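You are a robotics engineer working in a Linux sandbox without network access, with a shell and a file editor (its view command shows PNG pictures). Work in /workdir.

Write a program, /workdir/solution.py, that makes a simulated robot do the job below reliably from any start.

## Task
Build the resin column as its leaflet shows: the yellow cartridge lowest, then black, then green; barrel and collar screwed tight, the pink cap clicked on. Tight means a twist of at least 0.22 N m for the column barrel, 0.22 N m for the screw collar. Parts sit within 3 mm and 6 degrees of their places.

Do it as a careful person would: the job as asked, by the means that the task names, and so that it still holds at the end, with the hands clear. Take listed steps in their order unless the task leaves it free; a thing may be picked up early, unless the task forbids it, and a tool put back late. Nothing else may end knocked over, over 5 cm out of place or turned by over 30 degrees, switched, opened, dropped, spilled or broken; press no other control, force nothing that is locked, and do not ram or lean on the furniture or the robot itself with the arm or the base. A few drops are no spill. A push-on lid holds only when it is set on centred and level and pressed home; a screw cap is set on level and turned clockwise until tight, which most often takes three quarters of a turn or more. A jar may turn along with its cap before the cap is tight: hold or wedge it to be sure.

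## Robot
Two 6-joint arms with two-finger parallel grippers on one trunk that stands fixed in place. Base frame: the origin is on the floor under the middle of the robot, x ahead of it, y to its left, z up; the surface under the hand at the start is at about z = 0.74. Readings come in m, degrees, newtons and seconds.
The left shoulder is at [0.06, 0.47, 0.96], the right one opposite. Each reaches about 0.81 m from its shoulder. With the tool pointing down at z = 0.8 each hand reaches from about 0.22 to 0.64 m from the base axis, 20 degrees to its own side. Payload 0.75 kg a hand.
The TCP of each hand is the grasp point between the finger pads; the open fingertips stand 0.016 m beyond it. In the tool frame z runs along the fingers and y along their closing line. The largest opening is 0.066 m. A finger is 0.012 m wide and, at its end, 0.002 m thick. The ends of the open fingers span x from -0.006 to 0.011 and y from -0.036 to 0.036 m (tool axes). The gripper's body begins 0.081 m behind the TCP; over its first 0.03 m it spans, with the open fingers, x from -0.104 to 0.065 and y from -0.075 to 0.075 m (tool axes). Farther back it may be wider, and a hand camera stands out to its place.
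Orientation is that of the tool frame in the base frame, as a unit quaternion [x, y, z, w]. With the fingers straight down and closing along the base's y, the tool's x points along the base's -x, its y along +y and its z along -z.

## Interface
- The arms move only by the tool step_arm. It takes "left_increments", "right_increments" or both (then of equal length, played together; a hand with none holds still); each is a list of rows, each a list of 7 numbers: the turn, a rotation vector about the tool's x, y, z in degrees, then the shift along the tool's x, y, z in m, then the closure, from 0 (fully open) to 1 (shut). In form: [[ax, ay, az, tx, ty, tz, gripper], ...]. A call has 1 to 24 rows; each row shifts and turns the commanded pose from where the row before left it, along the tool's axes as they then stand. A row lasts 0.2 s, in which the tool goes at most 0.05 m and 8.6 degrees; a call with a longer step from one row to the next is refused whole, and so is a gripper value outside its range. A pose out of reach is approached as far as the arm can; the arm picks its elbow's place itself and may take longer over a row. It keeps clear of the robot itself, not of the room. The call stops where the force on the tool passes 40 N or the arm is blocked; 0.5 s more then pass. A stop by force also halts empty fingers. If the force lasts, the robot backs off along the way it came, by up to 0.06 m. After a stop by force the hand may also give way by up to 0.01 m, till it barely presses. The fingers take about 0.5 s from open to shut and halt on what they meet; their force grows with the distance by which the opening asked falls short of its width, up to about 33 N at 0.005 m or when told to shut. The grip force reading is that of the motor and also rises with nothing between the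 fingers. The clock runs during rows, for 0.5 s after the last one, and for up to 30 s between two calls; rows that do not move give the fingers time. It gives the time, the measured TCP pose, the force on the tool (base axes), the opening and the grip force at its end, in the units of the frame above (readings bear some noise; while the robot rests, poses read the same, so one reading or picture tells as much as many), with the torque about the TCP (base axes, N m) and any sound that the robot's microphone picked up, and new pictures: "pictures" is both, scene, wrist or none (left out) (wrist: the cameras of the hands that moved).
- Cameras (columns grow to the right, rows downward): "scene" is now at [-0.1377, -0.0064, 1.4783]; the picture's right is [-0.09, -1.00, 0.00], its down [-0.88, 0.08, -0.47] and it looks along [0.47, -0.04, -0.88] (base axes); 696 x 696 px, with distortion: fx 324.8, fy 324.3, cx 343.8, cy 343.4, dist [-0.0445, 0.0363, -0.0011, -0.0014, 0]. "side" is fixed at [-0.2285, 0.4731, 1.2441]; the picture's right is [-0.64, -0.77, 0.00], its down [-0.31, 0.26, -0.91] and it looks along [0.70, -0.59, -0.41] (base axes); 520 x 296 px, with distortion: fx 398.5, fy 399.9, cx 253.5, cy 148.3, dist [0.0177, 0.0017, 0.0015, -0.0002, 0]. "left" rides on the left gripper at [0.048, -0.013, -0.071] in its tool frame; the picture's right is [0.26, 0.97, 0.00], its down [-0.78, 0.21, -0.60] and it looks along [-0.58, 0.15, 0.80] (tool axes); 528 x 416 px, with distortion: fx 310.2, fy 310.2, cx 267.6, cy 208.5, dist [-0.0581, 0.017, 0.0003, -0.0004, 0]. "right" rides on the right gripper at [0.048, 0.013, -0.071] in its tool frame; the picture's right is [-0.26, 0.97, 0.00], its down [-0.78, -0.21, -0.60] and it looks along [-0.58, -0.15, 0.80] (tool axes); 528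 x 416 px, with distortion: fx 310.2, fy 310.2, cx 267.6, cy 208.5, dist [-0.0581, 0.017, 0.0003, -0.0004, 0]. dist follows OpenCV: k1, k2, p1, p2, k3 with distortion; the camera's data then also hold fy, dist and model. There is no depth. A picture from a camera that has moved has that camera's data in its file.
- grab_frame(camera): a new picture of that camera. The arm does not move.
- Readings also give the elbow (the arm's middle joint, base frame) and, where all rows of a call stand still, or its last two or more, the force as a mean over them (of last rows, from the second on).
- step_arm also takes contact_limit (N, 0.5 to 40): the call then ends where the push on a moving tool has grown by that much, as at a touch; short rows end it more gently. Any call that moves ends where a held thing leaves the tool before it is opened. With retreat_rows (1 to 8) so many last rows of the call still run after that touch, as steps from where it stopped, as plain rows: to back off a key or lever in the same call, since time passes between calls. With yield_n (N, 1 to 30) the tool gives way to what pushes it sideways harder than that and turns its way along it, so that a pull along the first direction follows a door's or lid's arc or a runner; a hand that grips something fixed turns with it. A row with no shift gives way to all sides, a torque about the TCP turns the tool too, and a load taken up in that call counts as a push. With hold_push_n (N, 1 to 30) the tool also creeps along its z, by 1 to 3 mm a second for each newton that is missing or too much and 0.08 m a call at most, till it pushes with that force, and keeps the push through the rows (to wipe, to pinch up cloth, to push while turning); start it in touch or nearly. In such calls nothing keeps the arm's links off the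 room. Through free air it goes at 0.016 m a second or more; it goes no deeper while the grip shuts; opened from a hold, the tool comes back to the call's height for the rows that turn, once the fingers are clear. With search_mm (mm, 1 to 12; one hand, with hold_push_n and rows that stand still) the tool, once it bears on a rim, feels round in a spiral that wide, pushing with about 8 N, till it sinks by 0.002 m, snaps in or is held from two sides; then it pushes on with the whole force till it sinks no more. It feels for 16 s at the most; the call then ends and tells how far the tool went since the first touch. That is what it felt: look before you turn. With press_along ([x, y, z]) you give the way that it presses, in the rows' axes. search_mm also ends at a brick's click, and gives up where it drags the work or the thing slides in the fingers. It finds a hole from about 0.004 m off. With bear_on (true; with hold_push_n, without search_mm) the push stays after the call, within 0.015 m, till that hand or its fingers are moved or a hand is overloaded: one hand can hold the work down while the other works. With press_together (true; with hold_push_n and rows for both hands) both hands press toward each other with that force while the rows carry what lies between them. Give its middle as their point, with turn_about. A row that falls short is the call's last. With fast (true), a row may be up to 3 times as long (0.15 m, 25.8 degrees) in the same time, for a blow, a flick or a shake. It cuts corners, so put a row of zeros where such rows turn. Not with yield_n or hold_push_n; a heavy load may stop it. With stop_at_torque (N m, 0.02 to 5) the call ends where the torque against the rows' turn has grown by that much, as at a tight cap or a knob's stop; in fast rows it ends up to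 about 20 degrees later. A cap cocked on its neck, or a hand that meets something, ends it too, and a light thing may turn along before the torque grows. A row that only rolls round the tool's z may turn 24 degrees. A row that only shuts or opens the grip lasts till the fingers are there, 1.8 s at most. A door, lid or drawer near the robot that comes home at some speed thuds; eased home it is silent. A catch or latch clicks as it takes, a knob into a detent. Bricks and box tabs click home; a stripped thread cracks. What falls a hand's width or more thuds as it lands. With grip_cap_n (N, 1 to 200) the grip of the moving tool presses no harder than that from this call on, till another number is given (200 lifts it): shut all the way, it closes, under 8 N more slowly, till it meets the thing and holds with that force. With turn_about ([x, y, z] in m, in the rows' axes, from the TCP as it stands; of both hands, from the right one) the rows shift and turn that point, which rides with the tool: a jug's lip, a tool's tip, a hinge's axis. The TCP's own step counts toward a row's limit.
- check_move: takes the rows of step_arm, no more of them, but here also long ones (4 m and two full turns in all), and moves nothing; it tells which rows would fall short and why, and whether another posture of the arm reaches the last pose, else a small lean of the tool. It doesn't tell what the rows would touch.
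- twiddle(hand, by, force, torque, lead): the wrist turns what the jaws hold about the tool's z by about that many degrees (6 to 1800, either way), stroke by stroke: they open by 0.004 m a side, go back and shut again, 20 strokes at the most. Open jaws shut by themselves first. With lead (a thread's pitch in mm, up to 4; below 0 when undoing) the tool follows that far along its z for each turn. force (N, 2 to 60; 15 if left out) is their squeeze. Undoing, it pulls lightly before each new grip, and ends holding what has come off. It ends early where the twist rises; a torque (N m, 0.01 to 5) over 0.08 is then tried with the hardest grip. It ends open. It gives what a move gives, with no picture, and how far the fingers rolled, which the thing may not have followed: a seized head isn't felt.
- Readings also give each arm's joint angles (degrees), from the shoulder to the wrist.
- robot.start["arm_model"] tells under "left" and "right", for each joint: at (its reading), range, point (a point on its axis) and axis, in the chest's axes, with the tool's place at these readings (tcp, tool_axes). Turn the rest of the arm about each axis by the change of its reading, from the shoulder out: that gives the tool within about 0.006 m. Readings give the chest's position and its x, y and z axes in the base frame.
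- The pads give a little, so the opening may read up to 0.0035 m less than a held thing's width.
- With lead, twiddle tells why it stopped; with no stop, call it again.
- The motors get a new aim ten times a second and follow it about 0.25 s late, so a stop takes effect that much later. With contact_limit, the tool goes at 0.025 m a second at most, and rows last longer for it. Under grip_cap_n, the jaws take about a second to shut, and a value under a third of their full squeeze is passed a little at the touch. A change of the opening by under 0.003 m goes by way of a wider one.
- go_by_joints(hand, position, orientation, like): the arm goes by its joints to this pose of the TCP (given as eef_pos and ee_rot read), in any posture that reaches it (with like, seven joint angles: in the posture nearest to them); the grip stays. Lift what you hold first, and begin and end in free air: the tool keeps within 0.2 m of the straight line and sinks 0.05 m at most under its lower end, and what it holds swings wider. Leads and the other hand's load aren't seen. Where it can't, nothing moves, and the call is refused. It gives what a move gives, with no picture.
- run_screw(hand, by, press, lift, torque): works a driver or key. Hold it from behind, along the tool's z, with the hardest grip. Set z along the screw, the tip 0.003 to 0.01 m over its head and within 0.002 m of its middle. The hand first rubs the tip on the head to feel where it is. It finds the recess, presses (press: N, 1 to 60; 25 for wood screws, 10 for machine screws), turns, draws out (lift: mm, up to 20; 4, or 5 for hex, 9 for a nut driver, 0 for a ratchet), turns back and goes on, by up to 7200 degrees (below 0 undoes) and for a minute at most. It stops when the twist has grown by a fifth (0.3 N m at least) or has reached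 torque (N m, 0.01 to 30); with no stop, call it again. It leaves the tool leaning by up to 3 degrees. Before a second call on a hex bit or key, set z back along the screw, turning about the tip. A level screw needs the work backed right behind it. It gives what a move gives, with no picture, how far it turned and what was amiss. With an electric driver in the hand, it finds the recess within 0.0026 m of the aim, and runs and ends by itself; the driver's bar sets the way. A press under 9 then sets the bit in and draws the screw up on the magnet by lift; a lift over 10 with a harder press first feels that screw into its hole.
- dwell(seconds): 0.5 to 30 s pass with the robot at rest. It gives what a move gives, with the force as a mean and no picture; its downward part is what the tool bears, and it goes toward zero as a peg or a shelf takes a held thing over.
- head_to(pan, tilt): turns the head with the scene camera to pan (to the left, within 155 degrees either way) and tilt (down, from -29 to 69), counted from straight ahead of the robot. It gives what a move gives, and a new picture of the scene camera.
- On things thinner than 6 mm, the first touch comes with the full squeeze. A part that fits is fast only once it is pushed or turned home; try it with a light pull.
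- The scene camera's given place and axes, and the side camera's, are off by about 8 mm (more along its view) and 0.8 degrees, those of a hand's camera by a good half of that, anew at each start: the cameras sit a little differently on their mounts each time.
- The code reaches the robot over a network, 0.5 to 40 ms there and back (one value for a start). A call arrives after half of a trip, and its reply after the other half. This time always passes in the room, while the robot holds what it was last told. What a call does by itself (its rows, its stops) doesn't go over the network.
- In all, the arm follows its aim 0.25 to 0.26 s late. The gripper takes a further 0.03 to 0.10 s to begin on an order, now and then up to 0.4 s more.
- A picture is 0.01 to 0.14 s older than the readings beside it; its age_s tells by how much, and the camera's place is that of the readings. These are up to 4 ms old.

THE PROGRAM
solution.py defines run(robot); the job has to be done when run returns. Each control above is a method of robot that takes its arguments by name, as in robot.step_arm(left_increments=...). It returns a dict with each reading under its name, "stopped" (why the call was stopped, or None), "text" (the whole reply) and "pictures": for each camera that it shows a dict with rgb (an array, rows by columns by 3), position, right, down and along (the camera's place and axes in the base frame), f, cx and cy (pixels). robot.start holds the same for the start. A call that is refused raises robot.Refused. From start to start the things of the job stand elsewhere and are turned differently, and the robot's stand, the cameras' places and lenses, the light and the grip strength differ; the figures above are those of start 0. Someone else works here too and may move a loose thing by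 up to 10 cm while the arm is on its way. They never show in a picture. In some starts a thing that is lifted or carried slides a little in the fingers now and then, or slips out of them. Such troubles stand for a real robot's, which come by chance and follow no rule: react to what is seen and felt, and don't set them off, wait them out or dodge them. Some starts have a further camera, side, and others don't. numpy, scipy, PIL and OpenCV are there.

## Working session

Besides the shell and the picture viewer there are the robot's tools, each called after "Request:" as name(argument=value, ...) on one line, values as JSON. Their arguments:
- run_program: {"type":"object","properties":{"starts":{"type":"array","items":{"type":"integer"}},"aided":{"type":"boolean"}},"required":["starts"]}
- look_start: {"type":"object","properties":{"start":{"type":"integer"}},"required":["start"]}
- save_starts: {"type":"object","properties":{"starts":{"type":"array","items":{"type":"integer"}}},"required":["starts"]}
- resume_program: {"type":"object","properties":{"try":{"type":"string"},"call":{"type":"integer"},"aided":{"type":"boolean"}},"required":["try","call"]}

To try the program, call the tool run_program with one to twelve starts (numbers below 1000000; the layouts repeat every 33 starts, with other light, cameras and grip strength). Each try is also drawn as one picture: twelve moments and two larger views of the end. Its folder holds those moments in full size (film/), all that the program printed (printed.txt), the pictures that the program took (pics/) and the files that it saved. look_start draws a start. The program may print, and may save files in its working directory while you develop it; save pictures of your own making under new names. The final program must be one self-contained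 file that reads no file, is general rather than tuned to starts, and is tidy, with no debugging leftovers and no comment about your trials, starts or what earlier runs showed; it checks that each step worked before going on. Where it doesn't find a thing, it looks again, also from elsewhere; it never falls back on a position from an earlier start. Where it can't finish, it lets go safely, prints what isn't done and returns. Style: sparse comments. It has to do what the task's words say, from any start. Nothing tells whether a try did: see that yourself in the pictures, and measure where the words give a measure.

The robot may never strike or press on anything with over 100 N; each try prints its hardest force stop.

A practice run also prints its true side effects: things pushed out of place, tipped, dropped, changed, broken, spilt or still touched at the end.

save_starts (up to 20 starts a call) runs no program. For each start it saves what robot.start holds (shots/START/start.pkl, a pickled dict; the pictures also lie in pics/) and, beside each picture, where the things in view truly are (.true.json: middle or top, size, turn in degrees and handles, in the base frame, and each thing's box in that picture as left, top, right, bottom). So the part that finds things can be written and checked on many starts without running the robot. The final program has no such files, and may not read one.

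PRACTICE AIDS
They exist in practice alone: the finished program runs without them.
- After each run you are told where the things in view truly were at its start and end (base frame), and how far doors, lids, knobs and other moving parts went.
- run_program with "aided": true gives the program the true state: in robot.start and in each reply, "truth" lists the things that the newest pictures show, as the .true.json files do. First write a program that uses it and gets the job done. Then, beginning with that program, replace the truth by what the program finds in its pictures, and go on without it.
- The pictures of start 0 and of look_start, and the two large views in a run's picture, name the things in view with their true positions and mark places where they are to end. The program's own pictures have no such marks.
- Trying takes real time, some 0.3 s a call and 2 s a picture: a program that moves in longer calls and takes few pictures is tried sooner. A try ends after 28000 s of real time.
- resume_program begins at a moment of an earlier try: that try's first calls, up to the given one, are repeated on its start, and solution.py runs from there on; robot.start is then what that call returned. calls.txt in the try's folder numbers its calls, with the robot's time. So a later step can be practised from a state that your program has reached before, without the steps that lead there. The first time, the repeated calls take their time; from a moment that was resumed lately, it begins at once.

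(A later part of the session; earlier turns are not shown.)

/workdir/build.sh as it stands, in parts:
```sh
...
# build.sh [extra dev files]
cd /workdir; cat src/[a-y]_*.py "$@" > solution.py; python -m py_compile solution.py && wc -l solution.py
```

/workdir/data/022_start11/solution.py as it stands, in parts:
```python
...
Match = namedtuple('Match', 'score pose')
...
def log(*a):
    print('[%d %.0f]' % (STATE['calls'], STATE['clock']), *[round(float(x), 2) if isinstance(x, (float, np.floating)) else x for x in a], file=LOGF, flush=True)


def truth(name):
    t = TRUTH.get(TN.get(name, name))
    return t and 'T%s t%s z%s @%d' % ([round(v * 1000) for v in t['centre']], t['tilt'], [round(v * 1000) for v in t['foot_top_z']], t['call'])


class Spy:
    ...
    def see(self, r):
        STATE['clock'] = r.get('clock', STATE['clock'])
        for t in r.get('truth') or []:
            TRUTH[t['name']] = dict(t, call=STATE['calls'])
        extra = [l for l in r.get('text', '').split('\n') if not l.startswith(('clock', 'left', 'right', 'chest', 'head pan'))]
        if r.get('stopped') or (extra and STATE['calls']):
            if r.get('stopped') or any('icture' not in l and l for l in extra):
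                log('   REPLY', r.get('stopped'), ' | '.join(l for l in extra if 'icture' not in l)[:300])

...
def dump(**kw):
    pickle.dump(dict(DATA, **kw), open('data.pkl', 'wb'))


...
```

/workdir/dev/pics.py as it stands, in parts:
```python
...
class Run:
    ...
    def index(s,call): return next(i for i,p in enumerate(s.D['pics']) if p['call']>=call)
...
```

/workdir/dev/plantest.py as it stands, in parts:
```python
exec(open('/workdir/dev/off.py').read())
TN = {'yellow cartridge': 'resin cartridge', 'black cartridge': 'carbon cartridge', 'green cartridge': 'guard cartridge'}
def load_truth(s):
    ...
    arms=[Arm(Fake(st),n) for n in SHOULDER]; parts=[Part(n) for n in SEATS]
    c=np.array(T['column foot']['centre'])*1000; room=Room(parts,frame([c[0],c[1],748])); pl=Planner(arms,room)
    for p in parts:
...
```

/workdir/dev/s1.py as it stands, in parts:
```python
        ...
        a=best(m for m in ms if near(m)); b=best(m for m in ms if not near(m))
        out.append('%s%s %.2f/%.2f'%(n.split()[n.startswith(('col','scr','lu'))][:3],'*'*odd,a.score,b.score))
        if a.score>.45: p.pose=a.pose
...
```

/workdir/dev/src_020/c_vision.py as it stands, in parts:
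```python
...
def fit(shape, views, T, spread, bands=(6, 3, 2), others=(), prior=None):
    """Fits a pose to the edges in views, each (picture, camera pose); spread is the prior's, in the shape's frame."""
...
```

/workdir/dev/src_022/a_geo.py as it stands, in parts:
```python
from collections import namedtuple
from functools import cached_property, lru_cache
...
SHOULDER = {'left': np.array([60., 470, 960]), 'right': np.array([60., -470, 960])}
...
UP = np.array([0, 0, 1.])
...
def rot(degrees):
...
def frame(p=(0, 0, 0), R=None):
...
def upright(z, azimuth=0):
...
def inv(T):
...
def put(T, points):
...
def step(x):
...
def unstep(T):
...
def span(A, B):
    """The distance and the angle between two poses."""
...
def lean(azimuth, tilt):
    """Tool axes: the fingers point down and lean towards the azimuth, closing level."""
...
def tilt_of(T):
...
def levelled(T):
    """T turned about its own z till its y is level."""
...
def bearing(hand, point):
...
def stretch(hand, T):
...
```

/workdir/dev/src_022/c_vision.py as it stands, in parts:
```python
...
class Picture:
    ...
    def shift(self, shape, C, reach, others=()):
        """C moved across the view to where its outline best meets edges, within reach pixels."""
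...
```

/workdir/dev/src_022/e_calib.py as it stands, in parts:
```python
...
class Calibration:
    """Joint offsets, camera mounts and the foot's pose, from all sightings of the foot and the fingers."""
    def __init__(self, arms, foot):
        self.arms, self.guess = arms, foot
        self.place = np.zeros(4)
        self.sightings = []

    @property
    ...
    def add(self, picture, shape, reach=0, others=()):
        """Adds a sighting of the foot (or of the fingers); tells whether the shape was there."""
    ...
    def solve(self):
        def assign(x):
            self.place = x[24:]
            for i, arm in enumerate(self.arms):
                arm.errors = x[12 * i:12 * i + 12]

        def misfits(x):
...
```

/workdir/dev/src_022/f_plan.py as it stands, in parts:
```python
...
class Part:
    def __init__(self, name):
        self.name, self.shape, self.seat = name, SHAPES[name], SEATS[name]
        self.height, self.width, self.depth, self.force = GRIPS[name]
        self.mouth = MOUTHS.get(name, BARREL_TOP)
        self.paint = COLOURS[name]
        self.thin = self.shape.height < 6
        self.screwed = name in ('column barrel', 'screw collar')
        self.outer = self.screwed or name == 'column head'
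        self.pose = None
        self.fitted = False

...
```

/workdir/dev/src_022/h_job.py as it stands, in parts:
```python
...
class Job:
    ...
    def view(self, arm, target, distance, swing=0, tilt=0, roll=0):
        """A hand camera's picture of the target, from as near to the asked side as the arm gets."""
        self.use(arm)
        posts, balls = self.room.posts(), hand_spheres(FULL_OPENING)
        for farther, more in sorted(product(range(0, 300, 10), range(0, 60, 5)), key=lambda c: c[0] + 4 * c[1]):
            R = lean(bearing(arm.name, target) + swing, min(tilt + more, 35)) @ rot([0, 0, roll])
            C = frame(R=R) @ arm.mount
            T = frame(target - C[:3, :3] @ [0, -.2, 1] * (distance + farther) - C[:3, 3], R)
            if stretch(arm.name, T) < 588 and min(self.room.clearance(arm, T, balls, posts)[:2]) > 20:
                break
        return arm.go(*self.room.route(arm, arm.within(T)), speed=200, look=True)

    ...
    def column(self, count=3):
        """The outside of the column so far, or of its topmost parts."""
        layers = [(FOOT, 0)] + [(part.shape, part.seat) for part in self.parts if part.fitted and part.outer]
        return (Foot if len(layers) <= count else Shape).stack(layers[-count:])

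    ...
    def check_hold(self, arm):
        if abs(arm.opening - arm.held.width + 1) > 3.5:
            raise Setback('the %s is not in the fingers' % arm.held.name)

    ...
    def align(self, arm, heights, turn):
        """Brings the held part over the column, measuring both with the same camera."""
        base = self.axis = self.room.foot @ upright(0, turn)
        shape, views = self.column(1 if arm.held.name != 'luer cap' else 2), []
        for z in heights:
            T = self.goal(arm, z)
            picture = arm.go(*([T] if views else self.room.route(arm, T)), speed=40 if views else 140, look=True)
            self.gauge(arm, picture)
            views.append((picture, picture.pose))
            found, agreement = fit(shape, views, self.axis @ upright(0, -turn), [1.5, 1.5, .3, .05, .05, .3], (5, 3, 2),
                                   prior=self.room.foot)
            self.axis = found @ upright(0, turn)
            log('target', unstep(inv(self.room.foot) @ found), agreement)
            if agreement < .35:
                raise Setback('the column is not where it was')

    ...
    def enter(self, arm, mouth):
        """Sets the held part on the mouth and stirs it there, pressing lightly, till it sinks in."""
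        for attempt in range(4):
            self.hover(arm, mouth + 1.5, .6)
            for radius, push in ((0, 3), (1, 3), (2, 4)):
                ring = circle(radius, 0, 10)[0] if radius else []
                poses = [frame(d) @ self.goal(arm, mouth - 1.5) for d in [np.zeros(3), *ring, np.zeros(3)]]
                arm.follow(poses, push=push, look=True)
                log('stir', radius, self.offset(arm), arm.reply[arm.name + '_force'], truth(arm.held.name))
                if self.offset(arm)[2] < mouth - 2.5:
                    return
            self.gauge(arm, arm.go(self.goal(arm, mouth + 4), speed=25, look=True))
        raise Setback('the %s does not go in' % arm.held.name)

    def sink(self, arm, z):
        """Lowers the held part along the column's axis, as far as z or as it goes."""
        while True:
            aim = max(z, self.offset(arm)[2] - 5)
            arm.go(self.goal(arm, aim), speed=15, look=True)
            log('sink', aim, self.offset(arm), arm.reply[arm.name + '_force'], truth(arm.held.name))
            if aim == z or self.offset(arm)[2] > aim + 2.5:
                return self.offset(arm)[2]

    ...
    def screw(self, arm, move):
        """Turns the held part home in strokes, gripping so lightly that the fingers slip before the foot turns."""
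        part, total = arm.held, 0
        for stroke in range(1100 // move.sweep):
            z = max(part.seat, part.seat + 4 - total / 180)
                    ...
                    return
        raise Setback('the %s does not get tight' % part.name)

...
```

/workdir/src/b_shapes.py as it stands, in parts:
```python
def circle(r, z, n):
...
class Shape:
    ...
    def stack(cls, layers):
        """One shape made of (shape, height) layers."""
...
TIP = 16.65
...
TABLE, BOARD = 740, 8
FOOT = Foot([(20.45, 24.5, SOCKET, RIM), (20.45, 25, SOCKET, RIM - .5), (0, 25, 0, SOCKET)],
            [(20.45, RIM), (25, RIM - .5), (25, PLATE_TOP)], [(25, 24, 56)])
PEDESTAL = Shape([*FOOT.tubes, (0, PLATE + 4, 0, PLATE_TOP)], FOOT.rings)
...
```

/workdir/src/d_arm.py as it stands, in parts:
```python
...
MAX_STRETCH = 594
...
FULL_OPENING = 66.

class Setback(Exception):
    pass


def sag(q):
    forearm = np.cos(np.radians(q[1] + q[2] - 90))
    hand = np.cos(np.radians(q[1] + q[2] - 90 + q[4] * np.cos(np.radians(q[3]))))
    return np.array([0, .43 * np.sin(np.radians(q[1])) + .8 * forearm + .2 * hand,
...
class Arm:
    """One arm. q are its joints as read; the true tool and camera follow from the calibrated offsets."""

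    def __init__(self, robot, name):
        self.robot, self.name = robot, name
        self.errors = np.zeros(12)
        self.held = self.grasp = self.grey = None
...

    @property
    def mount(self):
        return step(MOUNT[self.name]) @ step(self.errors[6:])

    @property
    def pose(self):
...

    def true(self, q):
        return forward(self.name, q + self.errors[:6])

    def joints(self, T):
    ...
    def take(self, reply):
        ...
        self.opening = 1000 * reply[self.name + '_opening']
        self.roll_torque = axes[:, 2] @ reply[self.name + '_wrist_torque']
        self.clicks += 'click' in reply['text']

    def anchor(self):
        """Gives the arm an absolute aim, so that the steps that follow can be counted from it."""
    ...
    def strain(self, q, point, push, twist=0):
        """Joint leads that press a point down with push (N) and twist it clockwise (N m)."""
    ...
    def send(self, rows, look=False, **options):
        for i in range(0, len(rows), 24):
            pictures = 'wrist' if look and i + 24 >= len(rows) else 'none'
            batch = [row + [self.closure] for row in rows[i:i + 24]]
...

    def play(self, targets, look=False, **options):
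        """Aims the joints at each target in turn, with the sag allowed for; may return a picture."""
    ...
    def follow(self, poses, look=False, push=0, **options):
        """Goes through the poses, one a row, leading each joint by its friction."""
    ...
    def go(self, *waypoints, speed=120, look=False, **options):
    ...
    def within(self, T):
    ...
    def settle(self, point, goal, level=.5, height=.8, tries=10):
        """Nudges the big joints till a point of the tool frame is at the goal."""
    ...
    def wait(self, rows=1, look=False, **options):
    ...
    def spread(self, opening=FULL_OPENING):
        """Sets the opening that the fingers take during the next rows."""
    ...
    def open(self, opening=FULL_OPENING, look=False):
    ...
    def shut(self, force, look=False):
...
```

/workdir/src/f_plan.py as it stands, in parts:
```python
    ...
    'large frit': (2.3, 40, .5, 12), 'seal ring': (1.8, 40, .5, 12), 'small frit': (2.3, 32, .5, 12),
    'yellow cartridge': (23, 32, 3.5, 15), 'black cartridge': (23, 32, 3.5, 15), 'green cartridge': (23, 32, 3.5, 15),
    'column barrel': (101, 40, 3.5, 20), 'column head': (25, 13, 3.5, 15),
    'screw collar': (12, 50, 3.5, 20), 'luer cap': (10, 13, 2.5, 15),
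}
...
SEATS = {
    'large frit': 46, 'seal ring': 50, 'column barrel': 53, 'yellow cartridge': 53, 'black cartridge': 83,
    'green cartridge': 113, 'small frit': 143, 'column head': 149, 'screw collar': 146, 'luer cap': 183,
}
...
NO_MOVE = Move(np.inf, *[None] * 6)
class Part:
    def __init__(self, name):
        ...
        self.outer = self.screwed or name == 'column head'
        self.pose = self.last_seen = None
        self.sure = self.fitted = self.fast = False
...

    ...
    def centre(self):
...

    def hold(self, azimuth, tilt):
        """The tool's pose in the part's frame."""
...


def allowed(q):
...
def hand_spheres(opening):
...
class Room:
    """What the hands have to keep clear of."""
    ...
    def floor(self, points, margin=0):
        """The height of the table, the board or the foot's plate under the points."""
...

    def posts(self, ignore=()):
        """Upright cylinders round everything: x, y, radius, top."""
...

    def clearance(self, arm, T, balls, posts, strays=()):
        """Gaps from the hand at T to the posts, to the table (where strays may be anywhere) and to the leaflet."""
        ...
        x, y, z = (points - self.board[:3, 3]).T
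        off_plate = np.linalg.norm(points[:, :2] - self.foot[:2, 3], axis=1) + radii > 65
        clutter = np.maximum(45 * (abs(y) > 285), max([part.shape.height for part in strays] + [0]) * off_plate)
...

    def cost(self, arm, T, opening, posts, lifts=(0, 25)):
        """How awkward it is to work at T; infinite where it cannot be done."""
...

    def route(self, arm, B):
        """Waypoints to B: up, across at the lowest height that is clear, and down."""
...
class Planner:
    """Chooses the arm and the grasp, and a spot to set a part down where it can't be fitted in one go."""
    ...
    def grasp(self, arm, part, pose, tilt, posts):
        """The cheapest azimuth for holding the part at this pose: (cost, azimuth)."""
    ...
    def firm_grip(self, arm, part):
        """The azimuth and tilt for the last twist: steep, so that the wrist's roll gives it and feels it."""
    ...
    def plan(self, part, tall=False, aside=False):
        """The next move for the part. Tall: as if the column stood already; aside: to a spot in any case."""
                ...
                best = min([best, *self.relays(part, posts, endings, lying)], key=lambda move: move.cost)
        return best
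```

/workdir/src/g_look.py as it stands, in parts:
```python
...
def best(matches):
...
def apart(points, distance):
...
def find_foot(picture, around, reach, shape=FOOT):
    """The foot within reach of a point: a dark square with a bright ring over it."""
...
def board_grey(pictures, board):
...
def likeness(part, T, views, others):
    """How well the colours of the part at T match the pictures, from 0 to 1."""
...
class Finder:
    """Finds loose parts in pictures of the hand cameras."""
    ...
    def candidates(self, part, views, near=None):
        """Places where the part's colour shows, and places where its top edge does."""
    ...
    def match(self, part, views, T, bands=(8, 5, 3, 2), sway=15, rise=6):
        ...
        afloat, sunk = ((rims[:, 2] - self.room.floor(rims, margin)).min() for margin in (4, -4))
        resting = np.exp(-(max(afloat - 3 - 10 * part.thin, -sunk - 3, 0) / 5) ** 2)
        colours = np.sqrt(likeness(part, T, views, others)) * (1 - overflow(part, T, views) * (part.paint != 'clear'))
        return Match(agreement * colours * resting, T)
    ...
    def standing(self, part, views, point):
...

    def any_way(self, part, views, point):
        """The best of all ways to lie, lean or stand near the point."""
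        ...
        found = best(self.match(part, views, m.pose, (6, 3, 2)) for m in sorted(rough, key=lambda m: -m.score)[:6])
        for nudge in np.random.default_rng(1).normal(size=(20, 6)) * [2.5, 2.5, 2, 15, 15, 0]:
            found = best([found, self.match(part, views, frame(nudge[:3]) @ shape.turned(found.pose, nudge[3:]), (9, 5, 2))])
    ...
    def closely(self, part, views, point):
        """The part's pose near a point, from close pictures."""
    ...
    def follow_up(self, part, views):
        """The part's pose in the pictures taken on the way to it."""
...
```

```bash
cd /workdir; sed -i "s/self.clicks += 'click' in reply\['text'\]/self.clicks += 'click' in reply['text'] or 'snap' in reply['text']/" src/d_arm.py
rm src/h_job.py
cat > src/h_scout.py <<'E'


# Views of the foot: distance, swing, tilt and roll. Views of the board: x, y (to the arm's side), swing and tilt.
FOOT_VIEWS = [(260, 0, 0, 0), (150, 0, 5, 0), (150, 40, 20, 0), (150, 0, 15, 70), (150, 0, 30, 0), (150, -40, 20, 0),
              (150, 0, 15, -70)]
SURVEY = [(-30, 150, 0, -15), (-200, 70, 0, -5), (-160, 180, 50, -20), (-160, 240, 0, -5)]
WIDER_SURVEY = [(60, 60, 0, 10), (-170, 0, 30, 10), (-150, 340, 0, -15), (50, 280, 0, 0)]
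PLAINEST_FIRST = ['red', 'blue', 'yellow', 'green', 'pink', 'black', 'cream', 'clear', 'white']
CERTAIN, CREDIBLE = .45, .25


class Scout:
    """Takes the hand cameras round: calibrates them, finds the parts and checks the column."""

    def __init__(self, robot, arms, room):
        self.robot, self.arms, self.room = robot, arms, room
        self.finder = Finder(room)
        self.active, self.overview = None, []

    def park(self, arm):
        T = frame([330, arm.side * 400, 1030], lean(-15 * arm.side, 10))
        arm.go(*([T] if self.room.foot is None else self.room.route(arm, T)), speed=220)

    def use(self, arm):
        if self.active not in (None, arm):
            self.park(self.active)
        self.active = arm

    def nearest(self, point):
        return min(self.arms, key=lambda arm: np.linalg.norm(point - SHOULDER[arm.name]) - 120 * (arm is self.active))

    def view(self, arm, target, distance, swing=0, tilt=0, roll=0):
        """A hand camera's picture of the target, from as near to the asked side as the arm gets."""
        self.use(arm)
        posts, balls = self.room.posts(), hand_spheres(FULL_OPENING)
        strays = [part for part in self.room.parts if not part.sure]
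        for farther, more in sorted(product(range(0, 300, 10), range(0, 60, 5)), key=lambda c: c[0] + 4 * c[1]):
            R = lean(bearing(arm.name, target) + swing, min(tilt + more, 35)) @ rot([0, 0, roll])
            C = frame(R=R) @ arm.mount
            T = frame(target - C[:3, :3] @ [0, -.2, 1] * (distance + farther) - C[:3, 3], R)
            if (stretch(arm.name, T) < 588 and allowed(arm.joints(T))
                    and min(self.room.clearance(arm, T, balls, posts, strays)[:2]) > 20):
                return arm.go(*self.room.route(arm, T), speed=200, look=True)
        return arm.wait(look=True)

    def survey(self, arm, views):
        return [self.view(arm, put(self.room.board, [x, arm.side * y, 0]), 300, arm.side * swing, tilt)
                for x, y, swing, tilt in views]

    def spot_foot(self):
        found = best([])
        for pan, tilt in ((0, 50), (-20, 42), (20, 42), (0, 60)):
            picture = Picture(self.robot.head_to(pan=pan, tilt=tilt)['pictures']['scene'])
            found = best([found, find_foot(picture, np.array([520, 0, TABLE + BOARD]), 330)])
            if found.score > .75:
                break
        return frame([*found.pose[:2, 3], TABLE + BOARD], rot([0, 0, unstep(found.pose)[5]]))

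    def calibrate(self, arm, calibration):
        """Shows the arm's camera its own fingers and then the foot; tells whether the sightings agree."""
        self.use(arm)
        picture = arm.go(frame([560, arm.side * 330, 1130], lean(-10 * arm.side, 55)), speed=220, look=True)
        calibration.add(picture, picture.fingers, 30)
        picture = arm.open(36, look=True)
        calibration.add(picture, picture.fingers, 30)
        arm.spread()
        pictures, seen = [], 0
        for view in FOOT_VIEWS:
            pictures.append(self.view(arm, put(self.room.foot, [0, 0, 45]), *view))
            seen += calibration.add(pictures[-1], FOOT, (80, 50, 50, 15)[min(seen, 3)])
            self.room.foot = self.room.board = calibration.foot
            if len(pictures) - seen > 2:
                return False
        self.overview += pictures[:1] + self.survey(arm, SURVEY)
        return calibration.misfit < 4

    def get_bearings(self):
        for _ in range(4):
            for arm in self.arms:
                arm.errors = np.zeros(12)
                self.park(arm)
            self.room.foot = self.room.board = self.spot_foot()
            calibration, self.active, self.overview = Calibration(self.arms, self.room.foot), None, []
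            if all(self.calibrate(arm, calibration) for arm in self.arms):
                for arm in self.arms:
                    arm.grey = board_grey([picture for picture in self.overview if picture.arm is arm], self.room.board)
                return
        raise Setback("the column's foot is not to be found")

    def take_stock(self):
        parts = self.room.parts
        for part in sorted(parts, key=lambda part: (PLAINEST_FIRST.index(part.paint), -part.shape.radius)):
            spots = np.concatenate(self.finder.candidates(part, self.overview))
            found = best(self.finder.standing(part, self.overview, spot) for spot in spots)
            if found.score > CERTAIN and self.room.flat(found.pose, part.shape.radius + 4):
                self.place(part, found.pose)
        for part in sorted(parts, key=lambda part: -part.shape.height):
            if not part.sure:
                self.locate(part)
        self.room.rails = [[*part.centre[:2], 25] for part in parts if part.thin]

    def place(self, part, T):
        if tilt_of(T) < 4:
            T = frame(T[:3, 3])
        rims = put(T, part.shape.rims)
        sunk = (self.room.floor(rims, -4) - rims[:, 2]).max()
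        part.pose, part.sure = frame(max(sunk, 0) * UP) @ levelled(T), True

    def searches(self, part):
        """Ever wider sets of pictures to look for a part in."""
        if part.last_seen is None:
            yield self.overview
        else:
            spot = np.r_[part.last_seen[:2], self.room.board[2, 3]]
            arm = self.nearest(spot)
            yield [self.view(arm, spot, 280, swing, -15) for swing in (-30, 30)]
        for views in (SURVEY, WIDER_SURVEY, SURVEY):
            arms = sorted(self.arms, key=lambda arm: arm is not self.active)
            yield [picture for arm in arms for picture in self.survey(arm, views)]

    def locate(self, part):
        for views in self.searches(part):
            spots = apart(np.concatenate(self.finder.candidates(part, views)), 10)
            guesses = sorted((self.finder.any_way(part, views, spot, 0) for spot in spots), key=lambda m: -m.score)
            for spot in apart([put(m.pose, part.shape.middle) for m in guesses if m.score > .08], 25)[:3]:
                arm = self.nearest(spot)
                close = [self.view(arm, spot, 140, swing, tilt) for swing, tilt in ((-50, 0), (0, -25), (50, 0))]
                found = self.finder.closely(part, close, spot)
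                if found.score > CREDIBLE:
                    return self.place(part, found.pose)
        raise Missing('the %s is not to be found' % part.name)

    def column(self, count=3):
        """The outside of the column so far, or of its topmost parts."""
        layers = [(FOOT, 0)] + [(part.shape, part.seat) for part in self.room.parts if part.fitted and part.outer]
        return (Foot if len(layers) <= count else Shape).stack(layers[-count:])

    def face_column(self, part):
        """A picture of the part's place in the column, and the foot's pose as that picture has it."""
        arm, shape = self.nearest(self.room.foot[:3, 3]), self.column(4)
        height = part.seat + min(part.shape.height, 60) * (.5 if part.outer else 1)
        for _ in range(3):
            foot = self.room.foot
            picture = self.view(arm, put(foot, height * UP), 160, tilt=-15 if part.thin else 15)
            shifted = picture.pose @ picture.shift(shape, inv(picture.pose) @ foot, 25)
            found = best(fit(shape, [picture], T, [5, 5, .3, .05, .05, 3], prior=foot) for T in (foot, shifted))
            if found.score > .35:
                if span(foot, found.pose)[0] > 2:
                    self.room.move_foot(found.pose)
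                return picture, found.pose
            found = find_foot(self.view(arm, put(foot, 45 * UP), 330, tilt=-10), foot[:3, 3], 130, self.column(4))
            if found.score > .5:
                self.room.move_foot(found.pose)
        raise Setback('the column is not where it was')

    def inspect(self, part):
        """The part's pose in or on the column, from the foot's axis; None if it is not there."""
        picture, foot = self.face_column(part)
        axis = frame(foot[:3, 3])
        found = best(self.finder.mounted(part, picture, axis @ upright(z))
                     for z in np.arange(part.seat, max(part.mouth, part.seat + 6) + 2, 3))
        return inv(axis) @ found.pose if found.score > .2 else None
E
cat > src/i_job.py <<'E'


PITCH, RUN_DOWN = 2, 745  # of the threads: mm a turn, and the degrees that bring a part down on its seat


class Hand:
    """One part's way into the column, in one arm's fingers."""

    def __init__(self, job, part, move):
        self.room, self.scout, self.planner = job.room, job.scout, job.planner
        self.part, self.move, self.arm = part, move, move.arm
        self.axis = (self.room.axis if move.spot is None else move.spot) @ upright(0, move.turn)
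        self.scout.use(self.arm)

    def goal(self, z, turn=0):
        """The tool's pose that has the held part on the axis, with its underside at z."""
        return self.axis @ upright(z, turn) @ inv(self.arm.grasp)

    @property
    def height(self):
        return (inv(self.axis) @ self.arm.pose @ self.arm.grasp)[2, 3]

    def pick(self):
        arm, part, views = self.arm, self.part, []
        hold, expected = part.hold(self.move.azimuth, self.move.tilt), part.centre
        for back in (45, 18):
            T = arm.within(part.pose @ hold @ upright(-back))
            views.append(arm.go(*([T] if views else self.room.route(arm, T)), speed=100 if views else 200, look=True))
            found = self.scout.finder.follow_up(part, views)
            if found.score < CREDIBLE * .8:
                part.lose(part.centre)
                raise Setback('the %s is not where it was' % part.name)
            part.pose = found.pose
            if np.linalg.norm(part.centre - expected) > 9:
                raise Setback('the %s has moved' % part.name)
            arm.spread(part.opening)
        T = part.pose @ hold
        arm.go(T @ upright(-3), T, speed=40)
        arm.settle([0, 0, TIP], put(T, [0, 0, TIP]), 1.2, .5 if part.thin else 1.2)
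        arm.held, arm.grasp = part, inv(arm.pose) @ part.pose @ upright(0, self.move.azimuth)
        arm.grasp[1, 3] = 0
        arm.shut(part.force)
        self.check_hold()
        self.gauge(arm.go(arm.within(frame(25 * UP) @ arm.pose), speed=60, look=True))

    def check_hold(self):
        if not self.arm.gripping:
            raise Setback('the %s is not in the fingers' % self.part.name)

    def gauge(self, picture):
        """Measures how the held part sits in the fingers, where it may slide or swing; tells how far it has."""
        self.check_hold()
        before, shape = self.arm.grasp, self.part.shape
        near = fit(shape, [picture], before, [1, 1, .7, 1, 1, .01], camera=picture.mount)
        pinch = upright(self.part.height)
        starts = [before @ pinch @ step([x, 0, z, 0, swing, 0]) @ inv(pinch)
                  for x, z, swing in [(0, 0, -12), (0, 0, 12), *product((-3, 0, 3), (-6, -3, 0), [0])]]
        far = best(fit(shape, [picture], T, [4, .7, 4, 1, 8, .01], camera=picture.mount) for T in starts)
        found = far if far.score > near.score + .08 else near
        if found.score < .3:
            raise Setback('the %s has shifted in the fingers' % self.part.name)
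        self.arm.grasp = found.pose
        return span(before, found.pose)[0]

    def align(self, heights):
        """Brings the held part over the column, measuring both with the same camera."""
        arm, foot, views = self.arm, self.room.foot, []
        shape = self.scout.column(2 if self.part.name == 'luer cap' else 1)
        for z in heights:
            T = self.goal(z)
            if not self.room.roomy(arm, T):
                raise Setback('the %s sits askew in the fingers' % self.part.name)
            views.append(arm.go(*([T] if views else self.room.route(arm, T)), speed=40 if views else 140, look=True))
            self.gauge(views[-1])
            agreement, foot = fit(shape, views, foot, [1.5, 1.5, .3, .05, .05, .3], (5, 3, 2), prior=self.room.foot)
            if agreement < .3:
                raise Setback('the column is not where it was')
            self.axis = frame(foot[:3, 3]) @ upright(0, self.move.turn)

    def hover(self, z, level):
        """Holds the part still over the column, and again if it has slid on the way."""
        for _ in range(3):
            self.arm.go(self.goal(z), speed=25)
            self.arm.settle(self.arm.grasp[:3, 3], put(self.axis, z * UP), level, .8)
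            if self.gauge(self.arm.wait(look=True)) < .6:
                return

    def enter(self, mouth):
        """Sets the held part on the mouth and stirs it there, pressing lightly, till it sinks in."""
        for _ in range(3):
            self.hover(mouth + 1.5, .8)
            for radius, push in ((0, 3), (1, 3), (2, 4)):
                ring = circle(radius, 0, 10)[0] if radius else []
                picture = self.arm.follow([frame(d) @ self.goal(mouth - 1.5) for d in [0 * UP, *ring, 0 * UP]],
                                          push=push, look=True)
                self.gauge(picture)
                if self.height < mouth - 2.5:
                    return
            self.gauge(self.arm.go(self.goal(mouth + 4), speed=25, look=True))
        raise Setback('the %s does not go in' % self.part.name)

    def sink(self, z):
        """Lowers the held part along the column's axis, as far as z or as it goes."""
        while True:
            aim = max(z, self.height - 6)
            self.arm.go(self.goal(aim), speed=15)
            if aim == z or self.height > aim + 2.5:
                return

    def release(self):
        self.part.pose = self.arm.pose @ self.arm.grasp
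        self.arm.let_go(self.part.opening)

    def swing(self, start, end, z, force):
        """Opens, goes round the part from one (azimuth, tilt) to another and grips it there."""
        arm, part = self.arm, self.part
        arm.spread(part.width + 12)
        grips = [start, start, *np.linspace(start, end, int(abs(np.subtract(end, start)).max() / 10) + 2)]
        poses = [self.axis @ upright(z) @ part.hold(*grip) for grip in grips]
        arm.follow(poses)
        arm.settle([0, 0, TIP], put(poses[-1], [0, 0, TIP]), 2, 2)
        arm.grasp = inv(arm.pose) @ self.axis @ upright(z, end[0])
        arm.shut(force)
        self.check_hold()

    def screw(self):
        """Turns the part home in strokes, gripping so lightly that the fingers slip before the foot turns."""
        arm, part, move = self.arm, self.part, self.move
        azimuth, tilt = self.planner.firm_grip(arm, part)
        firm, light, grip = (azimuth - move.turn, tilt), 450 / part.width, None
        while part.turned < 2 * RUN_DOWN:
            z = part.seat + max(0, 720 - part.turned) / 360 * PITCH
            if grip:
                self.swing(grip, (0, move.tilt), z, light)
            else:
                arm.shut(light)
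            angles = np.linspace(0, move.sweep, move.sweep // 6 + 1)[1:]
            arm.follow([self.goal(z - a / 360 * PITCH, -a) for a in angles], push=3)
            part.turned += move.sweep
            grip = (-move.sweep, move.tilt)
            if part.turned > RUN_DOWN or arm.roll_torque < -.1:
                self.swing(grip, firm, max(part.seat, z - move.sweep / 360 * PITCH), 33)
                grip = firm
                if self.tighten():
                    part.fast = True
                    return
        raise Setback('the %s does not get tight' % part.name)

    def tighten(self):
        """Twists with a set torque, pressing down so that the foot stays; tells whether the part withstood it."""
        arm = self.arm
        for twist in (.3, .45, .45):
            before, q = arm.pose, arm.q
            lead = arm.strain(q, [0, 0, TIP], 9, twist)
            arm.play([q + lead / 2] + [q + lead] * 3)
            gave, torque = abs(unstep(inv(before) @ arm.pose)[5]), -arm.roll_torque
            if gave > 1.5 and torque < .15:
                break
        arm.play([arm.q] * 2)
        return gave < 1.5 and torque > .28

    def click(self, heard):
        """Presses the cap down, harder and harder, till it is heard to take."""
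        arm = self.arm
        arm.shut(33)
        for push in (5, 10, 15, 21, 28):
            if arm.clicks == heard:
                arm.play([arm.q + arm.strain(arm.q, [0, 0, TIP], push)] * 3)
        arm.play([arm.q] * 2)
        self.part.fast = arm.clicks > heard

    def assemble(self):
        part, heard = self.part, self.arm.clicks
        if part.name == 'screw collar':
            self.align((200, 180))
            self.enter(167)
        else:
            self.align((part.mouth + 14, part.mouth + 4))
        if part.thin:
            self.hover(part.mouth + .8, .4)
        elif part.name == 'column barrel':
            self.hover(part.mouth + 1, .7)
        else:
            self.enter(part.mouth)
            fingertips = (inv(self.arm.grasp) @ [0, 0, TIP, 1])[2]
            self.sink(part.seat + 3 if part.screwed else max(part.seat, part.mouth + 4 - fingertips))
        if part.screwed:
            self.screw()
        elif part.name == 'luer cap':
            self.click(heard)
        self.release()

    def set_down(self):
        arm = self.arm
        self.gauge(arm.go(*self.room.route(arm, frame(12 * UP) @ self.goal(0)), speed=140, look=True))
        arm.go(frame(.5 * UP) @ self.goal(0), speed=20)
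        self.release()
        self.scout.place(self.part, self.move.spot)


class Job:
    def __init__(self, robot):
        self.arms = [Arm(robot, name) for name in ('right', 'left')]
        self.parts = [Part(name) for name in SEATS]
        self.room = Room(self.parts)
        self.planner = Planner(self.arms, self.room)
        self.scout = Scout(robot, self.arms, self.room)

    def put_away(self, arm):
        """Stands a held part on a free spot, as it hangs in the fingers."""
        part = arm.held
        arm.go(arm.within(frame(30 * UP) @ arm.pose), speed=40)
        spots = self.planner.spots(self.room.posts([part]))
        T = arm.pose @ arm.grasp
        lowest = np.r_[put(T, part.shape.middle)[:2], put(T, part.shape.rims)[:, 2].min()]
        options = [frame(spot + UP, rot([0, 0, turn])) @ frame(-lowest) @ arm.pose
                   for spot in spots for turn in range(-60, 61, 20)]
        B = min(options, key=lambda B: self.room.cost(arm, B, part.opening, self.room.posts([part])))
        arm.go(*self.room.route(arm, arm.within(frame(12 * UP) @ B)), speed=140)
        arm.go(arm.within(B), speed=20)

    def back_off(self):
        """After a setback: leaves the fingers empty and clear, and the part at rest."""
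        for arm in self.arms:
            part = arm.held
            if part and arm.gripping and not (part.turned or part.fast):
                try:
                    self.put_away(arm)
                except Setback as setback:
                    print(setback)
            if part:
                spot = put(arm.pose @ arm.grasp, part.shape.middle)
                arm.let_go(part.opening)
                part.lose(spot)

    def check(self, part):
        """Looks whether the part is in its place; if it is not, notes where it is."""
        T = self.scout.inspect(part)
        if T is None:
            part.turned, part.fast = 0, False
            part.lose(self.room.foot[:3, 3] if part.last_seen is None else part.last_seen)
        else:
            part.pose, part.sure = self.room.axis @ T, True
            seated = np.linalg.norm(T[:3, 3] - part.seat * UP) < 2.5 and tilt_of(T) < 5
            part.fitted = seated and (part.fast or not (part.screwed or part.name == 'luer cap'))
            if part.fitted:
                part.pose = self.room.axis @ upright(part.seat)

    def carry(self, part, **options):
        """One move of the part: into the column or to a better spot. Tells whether it went to the column."""
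        if not part.sure:
            self.scout.locate(part)
        move = self.planner.plan(part, **options)
        if move is NO_MOVE or move.cost == np.inf:
            part.lose(part.centre)
            raise Setback('the %s is out of reach' % part.name)
        hand = Hand(self, part, move)
        hand.pick()
        hand.assemble() if move.spot is None else hand.set_down()
        return move.spot is None

    def install(self, part):
        for _ in range(8):
            try:
                if self.carry(part):
                    self.check(part)
            except Setback as setback:
                print(setback)
                self.back_off()
                self.check(part)
            if part.fitted:
                return
        raise Missing('the %s does not take its place' % part.name)

    def clear_way(self, part):
        """Moves a part that the grown column would shield from both hands."""
        for _ in range(3):
            try:
                if not part.sure or self.planner.plan(part, tall=True).cost == np.inf:
                    self.carry(part, aside=True)
                return
            except Setback as setback:
                print(setback)
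                self.back_off()

    def build(self):
        for arm in self.arms:
            arm.anchor()
        self.scout.get_bearings()
        self.scout.take_stock()
        for i, part in enumerate(self.parts):
            if part.name == 'column barrel':
                for later in self.parts[i + 1:]:
                    self.clear_way(later)
            self.install(part)

    def withdraw(self):
        self.back_off()
        if self.scout.active:
            self.scout.park(self.scout.active)


def run(robot):
    job = Job(robot)
    for stage in (job.build, job.withdraw):
        try:
            stage()
        except (Setback, Missing, robot.Refused) as trouble:
            print('Stopping:', trouble)
    missing = [part.name for part in job.parts if not part.fitted]
    print('Not fitted: ' + ', '.join(missing) if missing else 'The column is built.')
E
python - <<'E'
def sub(f, a, b, n=1):
    s=open(f).read(); assert a in s, (f,a); open(f,'w').write(s.replace(a,b) if n==0 else s.replace(a,b,n))
import os; os.chdir('/workdir')
f='src/d_arm.py'
sub(f,"""class Setback(Exception):
    pass
""","""class Setback(Exception):
    \"\"\"A step went wrong and may be tried again.\"\"\"


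class Missing(Exception):
    \"\"\"The job cannot go on.\"\"\"
""")
sub(f,"""        self.robot, self.name = robot, name
""","""        self.robot, self.name, self.side = robot, name, np.sign(SHOULDER[name][1])
""")
sub(f,"""    def true(self, q):""","""    @property
    def gripping(self):
        return abs(self.opening - self.held.width + 1) < 3.5

    def true(self, q):""")
s=open(f).read().rstrip('\n')+'''

    def let_go(self, opening):
        self.held = None
        self.open(opening)
        self.go(self.within(frame(35 * UP) @ self.pose), speed=70)
        self.spread()
'''
open(f,'w').write(s)
f='src/e_calib.py'
sub(f,"""        self.sightings = []
""","""        self.sightings, self.misfit = [], 0
""")
sub(f,"""        assign(x)
""" + "", """        assign(x)
""")
s=open(f).read().rstrip('\n')
assert s.endswith("        assign(x)")
s=s[:-len("        assign(x)")]+"        self.misfit = np.linalg.norm(misfits(x)[:, :2], axis=1).max()\n"
open(f,'w').write(s)
f='src/f_plan.py'
sub(f,"""    def hold(self, azimuth, tilt):""","""    def lose(self, point):
        self.pose, self.sure, self.last_seen = None, False, point

    def hold(self, azimuth, tilt):""")
sub(f,"""    def posts(self, ignore=()):""","""    def flat(self, T, radius):
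        return np.ptp(self.floor(put(T, circle(radius, 0, 12)[0]))) == 0

    def move_foot(self, T):
        self.foot = frame([*T[:2, 3], self.board[2, 3]], rot([0, 0, unstep(T)[5]]))
        for part in self.parts:
            if part.fitted:
                part.pose = self.axis @ upright(part.seat)

    def posts(self, ignore=()):""")
sub(f,"""    def route(self, arm, B):""","""    def roomy(self, arm, T):
        \"\"\"Whether the arm can take what it holds to T.\"\"\"
        gaps = self.clearance(arm, T, hand_spheres(arm.held.width), self.posts([arm.held]))
        return stretch(arm.name, T) < MAX_STRETCH + 4 and allowed(arm.joints(T)) and min(gaps[:2]) > 0

    def route(self, arm, B):""")
f='src/g_look.py'
sub(f,"def any_way(self, part, views, point):","def any_way(self, part, views, point, nudges=20):")
sub(f,"normal(size=(20, 6))","normal(size=(nudges, 6))")
s=open(f).read().rstrip('\n')+'''

    def mounted(self, part, picture, T):
        """The part's pose near T, in or on the column."""
        others = [(p.shape, p.pose) for p in self.room.parts if p.fitted and p.outer] + [(PEDESTAL, self.room.foot)]
        agreement, T = fit(part.shape, [picture], T, [.7, .7, 3, 4, 4, .01], (4, 2), others)
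        return Match(agreement * np.sqrt(likeness(part, T, [picture], others)), T)
'''
open(f,'w').write(s)
E
sed -i 's/^from collections import namedtuple/from collections import namedtuple/' src/a_geo.py; ./build.sh
```

```text
1562 solution.py
```

```bash
cd /workdir; python - <<'E'
def sub(f, a, b, n=1):
    s=open(f).read(); assert a in s, (f,a); open(f,'w').write(s.replace(a,b) if n==0 else s.replace(a,b,n))
f='src/f_plan.py'
sub(f,"""    def lose(self, point):
        self.pose, self.sure, self.last_seen = None, False, point

""","")
sub(f,"self.pose = self.last_seen = None","self.pose = None")
sub(f,"""    def flat(self, T, radius):""","""    def off_axis(self, point):
        return np.linalg.norm((point - self.foot[:3, 3])[..., :2], axis=-1)

    def flat(self, T, radius):""")
sub(f,"off_plate = np.linalg.norm(points[:, :2] - self.foot[:2, 3], axis=1) + radii > 65","off_plate = self.off_axis(points) + radii > 65")
sub(f,"""        return best
""" if "        return best\n" in open(f).read() else "        return best","""        return best if best.cost < np.inf else None
""")
f='src/g_look.py'
sub(f,"""        resting = np.exp(-(max(afloat - 3 - 10 * part.thin, -sunk - 3, 0) / 5) ** 2)
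""","""        afloat *= self.room.off_axis(T[:3, 3]) > 25
        resting = np.exp(-(max(afloat - 3 - 10 * part.thin, -sunk - 3, 0) / 5) ** 2)
""")
f='src/h_scout.py'
sub(f,"""        if part.last_seen is None:
            yield self.overview
        else:
            spot = np.r_[part.last_seen[:2], self.room.board[2, 3]]
""","""        if part.pose is None:
            yield self.overview
        else:
            spot, part.pose = np.r_[part.centre[:2], self.room.board[2, 3]], None
""")
f='src/i_job.py'
sub(f,"""                part.lose(part.centre)
                raise Setback('the %s is not where""","""                part.sure = False
                raise Setback('the %s is not where""")
sub(f,"""        self.check_hold()
        self.gauge(arm.go(arm.within(frame(25 * UP) @ arm.pose), speed=60, look=True))
""","""        self.check_hold()
        if not part.turned:
            self.gauge(arm.go(arm.within(frame(25 * UP) @ arm.pose), speed=60, look=True))
""")
sub(f,"""    def release(self):
        self.part.pose = self.arm.pose @ self.arm.grasp
        self.arm.let_go(self.part.opening)

""","")
sub(f,"""    def assemble(self):
        part, heard = self.part, self.arm.clicks
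        if part.name""","""    def insert(self):
        part = self.part
        if part.name""")
sub(f,"""        if part.screwed:
            self.screw()
        elif part.name == 'luer cap':
            self.click(heard)
        self.release()
""","""
    def assemble(self):
        heard = self.arm.clicks
        if not self.part.turned:
            self.insert()
        if self.part.screwed:
            self.screw()
        elif self.part.name == 'luer cap':
            self.click(heard)
        self.arm.let_go()
""")
sub(f,"""        self.release()
        self.scout.place""","""        arm.let_go()
        self.scout.place""")
s=open(f).read()
a=s.index("    def back_off(self):"); b=s.index("    def clear_way(self")
s=s[:a]+'''    def back_off(self):
        """After a setback: leaves the fingers empty and clear, and the part at rest."""
        for arm in self.arms:
            if arm.held and arm.gripping and not (arm.held.turned or arm.held.fast):
                try:
                    self.put_away(arm)
                except Setback as setback:
                    print(setback)
            if arm.held:
                arm.let_go()

    def check(self, part):
        """Looks whether a part that was let go at the column has taken its place."""
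        T = self.scout.inspect(part)
        if T is None or tilt_of(T) > 5 or part.turned > RUN_DOWN and T[2, 3] > part.seat + 3:
            part.turned, part.fast = 0, False
        part.turned = min(part.turned, RUN_DOWN)
        if T is not None:
            seated = np.linalg.norm(T[:3, 3] - part.seat * UP) < 2.5 and tilt_of(T) < 5
            part.fitted = seated and (part.fast or not (part.screwed or part.name == 'luer cap'))
            self.scout.place(part, self.room.axis @ (upright(part.seat) if part.fitted else T))

    def carry(self, part, **options):
        """One move of the part: into the column or to a better spot."""
        if not part.sure:
            self.scout.locate(part)
        move = self.planner.plan(part, **options)
        if move is None:
            part.sure = False
            raise Setback('the %s is out of reach' % part.name)
        hand = Hand(self, part, move._replace(azimuth=move.turn) if part.turned else move)
        hand.pick()
        if move.spot is None:
            hand.assemble()
        else:
            hand.set_down()

    def install(self, part):
        for _ in range(12):
            try:
                if not part.sure and part.pose is not None and self.room.off_axis(part.centre) < 60:
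                    self.check(part)
                if part.fitted:
                    return
                self.carry(part)
            except Setback as setback:
                print(setback)
                self.back_off()
        raise Missing('the %s does not take its place' % part.name)

'''+s[b:]
s=s.replace("self.planner.plan(part, tall=True).cost == np.inf","self.planner.plan(part, tall=True) is None")
open(f,'w').write(s)
f='src/d_arm.py'
sub(f,"""    def let_go(self, opening):
        self.held = None
        self.open(opening)
""","""    def let_go(self):
        part, self.held = self.held, None
        part.pose, part.sure = self.pose @ self.grasp, False
        self.open(part.opening)
""")
E
cat > dev/dbg.py <<'E'


import pickle, time, traceback
np.set_printoptions(precision=2, suppress=True, linewidth=200)
LOGF = open('log.txt', 'w')
DATA = dict(pics=[], snaps=[])
TRUTH = {}
STATE = dict(calls=0, clock=0., job=None, verbose=0)
TN = {'yellow cartridge': 'resin cartridge', 'black cartridge': 'carbon cartridge', 'green cartridge': 'guard cartridge'}


def log(*a):
    print('[%d %.0f]' % (STATE['calls'], STATE['clock']), *[round(float(x), 2) if isinstance(x, (float, np.floating)) else x for x in a], file=LOGF, flush=True)


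def truth(name):
    t = TRUTH.get(TN.get(name, name))
    return 'T%s t%s z%s y%s @%d' % ([round(v * 1000) for v in t['centre']], t['tilt'], [round(v * 1000) for v in t['foot_top_z']], t['yaw'], t['call']) if t else ''


class Spy:
    def __init__(self, robot):
        self.robot, self.Refused = robot, robot.Refused
        self.start = robot.start
        self.see(robot.start)

    def see(self, r):
        STATE['clock'] = r.get('clock', STATE['clock'])
        for t in r.get('truth') or []:
            TRUTH[t['name']] = dict(t, call=STATE['calls'])
        extra = [l for l in r.get('text', '').split('\n') if l and not l.startswith(('clock', 'left', 'right', 'chest', 'head pan', 'stops so far')) and 'icture' not in l]
        if extra and STATE['calls']:
            log('   REPLY', ' | '.join(extra)[:300])

    def __getattr__(self, name):
        def call(**kw):
            r = getattr(self.robot, name)(**kw)
            STATE['calls'] += 1
            self.see(r)
            return r
        return call


_init = Picture.__init__
def _picture(self, data, arm=None):
    _init(self, data, arm)
    self.call = STATE['calls']
    if arm:
        room = STATE['job'].room
        DATA['pics'].append(dict(call=self.call, arm=arm.name, q=self.q, opening=arm.opening, errors=arm.errors.copy(), grey=arm.grey,
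                                 held=arm.held and arm.held.name, grasp=None if arm.held is None else arm.grasp.copy(),
                                 foot=room.foot, board=room.board, truth={k: v for k, v in TRUTH.items() if 'top' not in k},
                                 parts={p.name: (p.pose, p.sure, p.fitted) for p in room.parts}))
Picture.__init__ = _picture


def trace(cls, name, after=None, before=None):
    f = getattr(cls, name)
    def wrapped(self, *a, **kw):
        if before: before(self, *a, **kw)
        r = f(self, *a, **kw)
        if after: after(self, r, *a, **kw)
        return r
    setattr(cls, name, wrapped)


def pose_text(T):
    return 'none' if T is None else '%s tilt %.1f' % (T[:3, 3].round(1), tilt_of(T))
def off(h):
    T = inv(frame(h.axis[:3, 3])) @ h.arm.pose @ h.arm.grasp
    return np.r_[T[:3, 3], np.degrees(T[:2, 2])]
def felt(arm):
    return 'F%s M%s roll %.2f open %.1f' % (arm.reply[arm.name + '_force'], arm.reply[arm.name + '_wrist_torque'], arm.roll_torque, arm.opening)
def found_text(part, m):
    return '%.2f %s' % (m.score, 'none' if m.pose is None else '%s tilt %.1f' % (put(m.pose, part.shape.middle).round(1), tilt_of(m.pose)))

trace(Scout, 'spot_foot', lambda s, r: log('scene foot', pose_text(r), truth('column foot')))
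trace(Scout, 'calibrate', lambda s, r, arm, c: log('calibrated', arm.name, r, len(c.sightings), c.misfit, arm.errors, c.foot[:3, 3]))
trace(Scout, 'survey', lambda s, r, arm, v: log('survey', arm.name, [p.call for p in r]))
trace(Scout, 'place', lambda s, r, p, T: log('place', p.name, p.centre.round(1), 'tilt %.1f' % tilt_of(p.pose), truth(p.name)))
trace(Scout, 'locate', before=lambda s, p: log('LOCATE', p.name))
trace(Finder, 'closely', lambda s, r, p, v, pt: log('closely', p.name, pt.round(0), found_text(p, r), truth(p.name)))
trace(Finder, 'follow_up', lambda s, r, p, v: log('seen', p.name, found_text(p, r), (r.pose - p.pose)[:3, 3], truth(p.name)))
trace(Scout, 'face_column', lambda s, r, p: log('column', unstep(inv(s.room.foot) @ r[1]), s.room.foot[:3, 3], truth('column foot')))
MOUNTED = []
trace(Finder, 'mounted', lambda s, r, p, pic, T: MOUNTED.append('%.0f:%.2f' % (r.pose[2, 3] - s.room.foot[2, 3], r.score)))
trace(Scout, 'inspect', lambda s, r, p: log('inspect', p.name, pose_text(r), ' '.join(MOUNTED), truth(p.name)), lambda s, p: MOUNTED.clear())
trace(Planner, 'plan', lambda s, r, p, **kw: (r is None or not kw.get('tall')) and log('PLAN', p.name, kw or '', r and '%s cost %.0f tilt %d az %d turn %.0f sweep %d %s' % (r.arm.name, r.cost, r.tilt, r.azimuth, r.turn, r.sweep, pose_text(r.spot))))
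trace(Planner, 'firm_grip', lambda s, r, arm, p: log('firm', r[0], r[1]))
FITS = []
_fit = fit
def fit(*a, **kw):
    r = _fit(*a, **kw); FITS.append(r); del FITS[:-40]; return r
def _gauge_before(h, p): STATE['grasp'] = h.arm.grasp; FITS.clear()
trace(Hand, 'gauge', lambda h, r, p: log('gauge', unstep(inv(STATE['grasp']) @ h.arm.grasp), '%.2f/%.2f' % (FITS[0].score, best(FITS[1:]).score), 'z %.1f' % h.height, 'open %.1f' % h.arm.opening, truth(h.part.name)), _gauge_before)
trace(Hand, 'align', lambda h, r, z: log('align', (h.axis - h.room.foot)[:3, 3], FITS[-1].score))
trace(Hand, 'hover', lambda h, r, z, l: log('hover', z, off(h)))
trace(Hand, 'enter', lambda h, r, z: log('entered', z, off(h)))
trace(Hand, 'sink', lambda h, r, z: log('sunk', z, off(h), felt(h.arm)))
trace(Hand, 'swing', before=lambda h, a, b, z, f: log('stroke', h.part.turned, off(h), felt(h.arm), 'next', f))
for _n in ('tighten', 'click'):
    trace(Hand, _n, lambda h, r, *a: (STATE.update(verbose=0), log('result', r, h.part.fast)), lambda h, *a: STATE.update(verbose=h))
def _play_before(arm, *a, **kw): STATE['pose'] = arm.pose
def _play_after(arm, r, *a, **kw):
    if STATE['verbose']:
        log('  strain', off(STATE['verbose']), 'gave %.2f' % unstep(inv(STATE['pose']) @ arm.pose)[5], felt(arm))
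trace(Arm, 'play', _play_after, _play_before)
trace(Arm, 'let_go', before=lambda arm: log('let go', arm.held.name))
trace(Job, 'put_away', before=lambda s, arm: log('PUT AWAY', arm.held.name))
trace(Job, '__init__', lambda s, r, robot: STATE.update(job=s))
_setback = Setback.__init__
def _noted(self, *a): _setback(self, *a); log('SETBACK', *a)
Setback.__init__ = _noted
_run = run


def run(robot):
    try:
        _run(Spy(robot))
    except Exception as e:
        log(traceback.format_exc()); print(repr(e)[:200])
    finally:
        log('END', *['\n   %s %s' % (p.name, truth(p.name)) for p in STATE['job'].parts])
        pickle.dump(DATA, open('data.pkl', 'wb'))
E
./build.sh dev/dbg.py; python -m pyflakes solution.py 2>/dev/null | head; sed -i "s/ORDER=.*/ORDER=['seal ring','screw collar','yellow cartridge','green cartridge','luer cap','black cartridge','large frit','small frit','column barrel','column head']/" dev/s1.py; python dev/s1.py 4 20 28; python dev/plantest.py 0 2>&1 | tail -3
```

```text
1687 solution.py
4 sea 0.71/0.04 col 0.68/0.07 yel* 0.18/0.04 gre 0.50/0.05 cap 0.49/0.06 bla* 0.07/0.06 lar 0.74/0.38 sma 0.84/0.12 bar 0.41/0.09 hea 0.50/0.16 8s
20 sea 0.46/0.04 col 0.44/0.07 yel 0.41/0.04 gre 0.32/0.10 cap* 0.24/0.09 bla 0.51/0.06 lar 0.53/0.36 sma 0.54/0.09 bar 0.44/0.13 hea 0.39/0.13 8s
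28 sea 0.61/0.03 col 0.58/0.06 yel 0.43/0.10 gre 0.40/0.08 cap* 0.31/0.10 bla 0.40/0.14 lar 0.52/0.38 sma 0.58/0.09 bar 0.49/0.10 hea* 0.22/0.19 7s
0 lar:r20/21 sea:r10/23 bar:l30/88s80 yel:r25/9 bla:l30/24 gre:r25/12 sma:l30/41 hea:r20/11 scr:r30/75s100 lue:r20/24 1s
```

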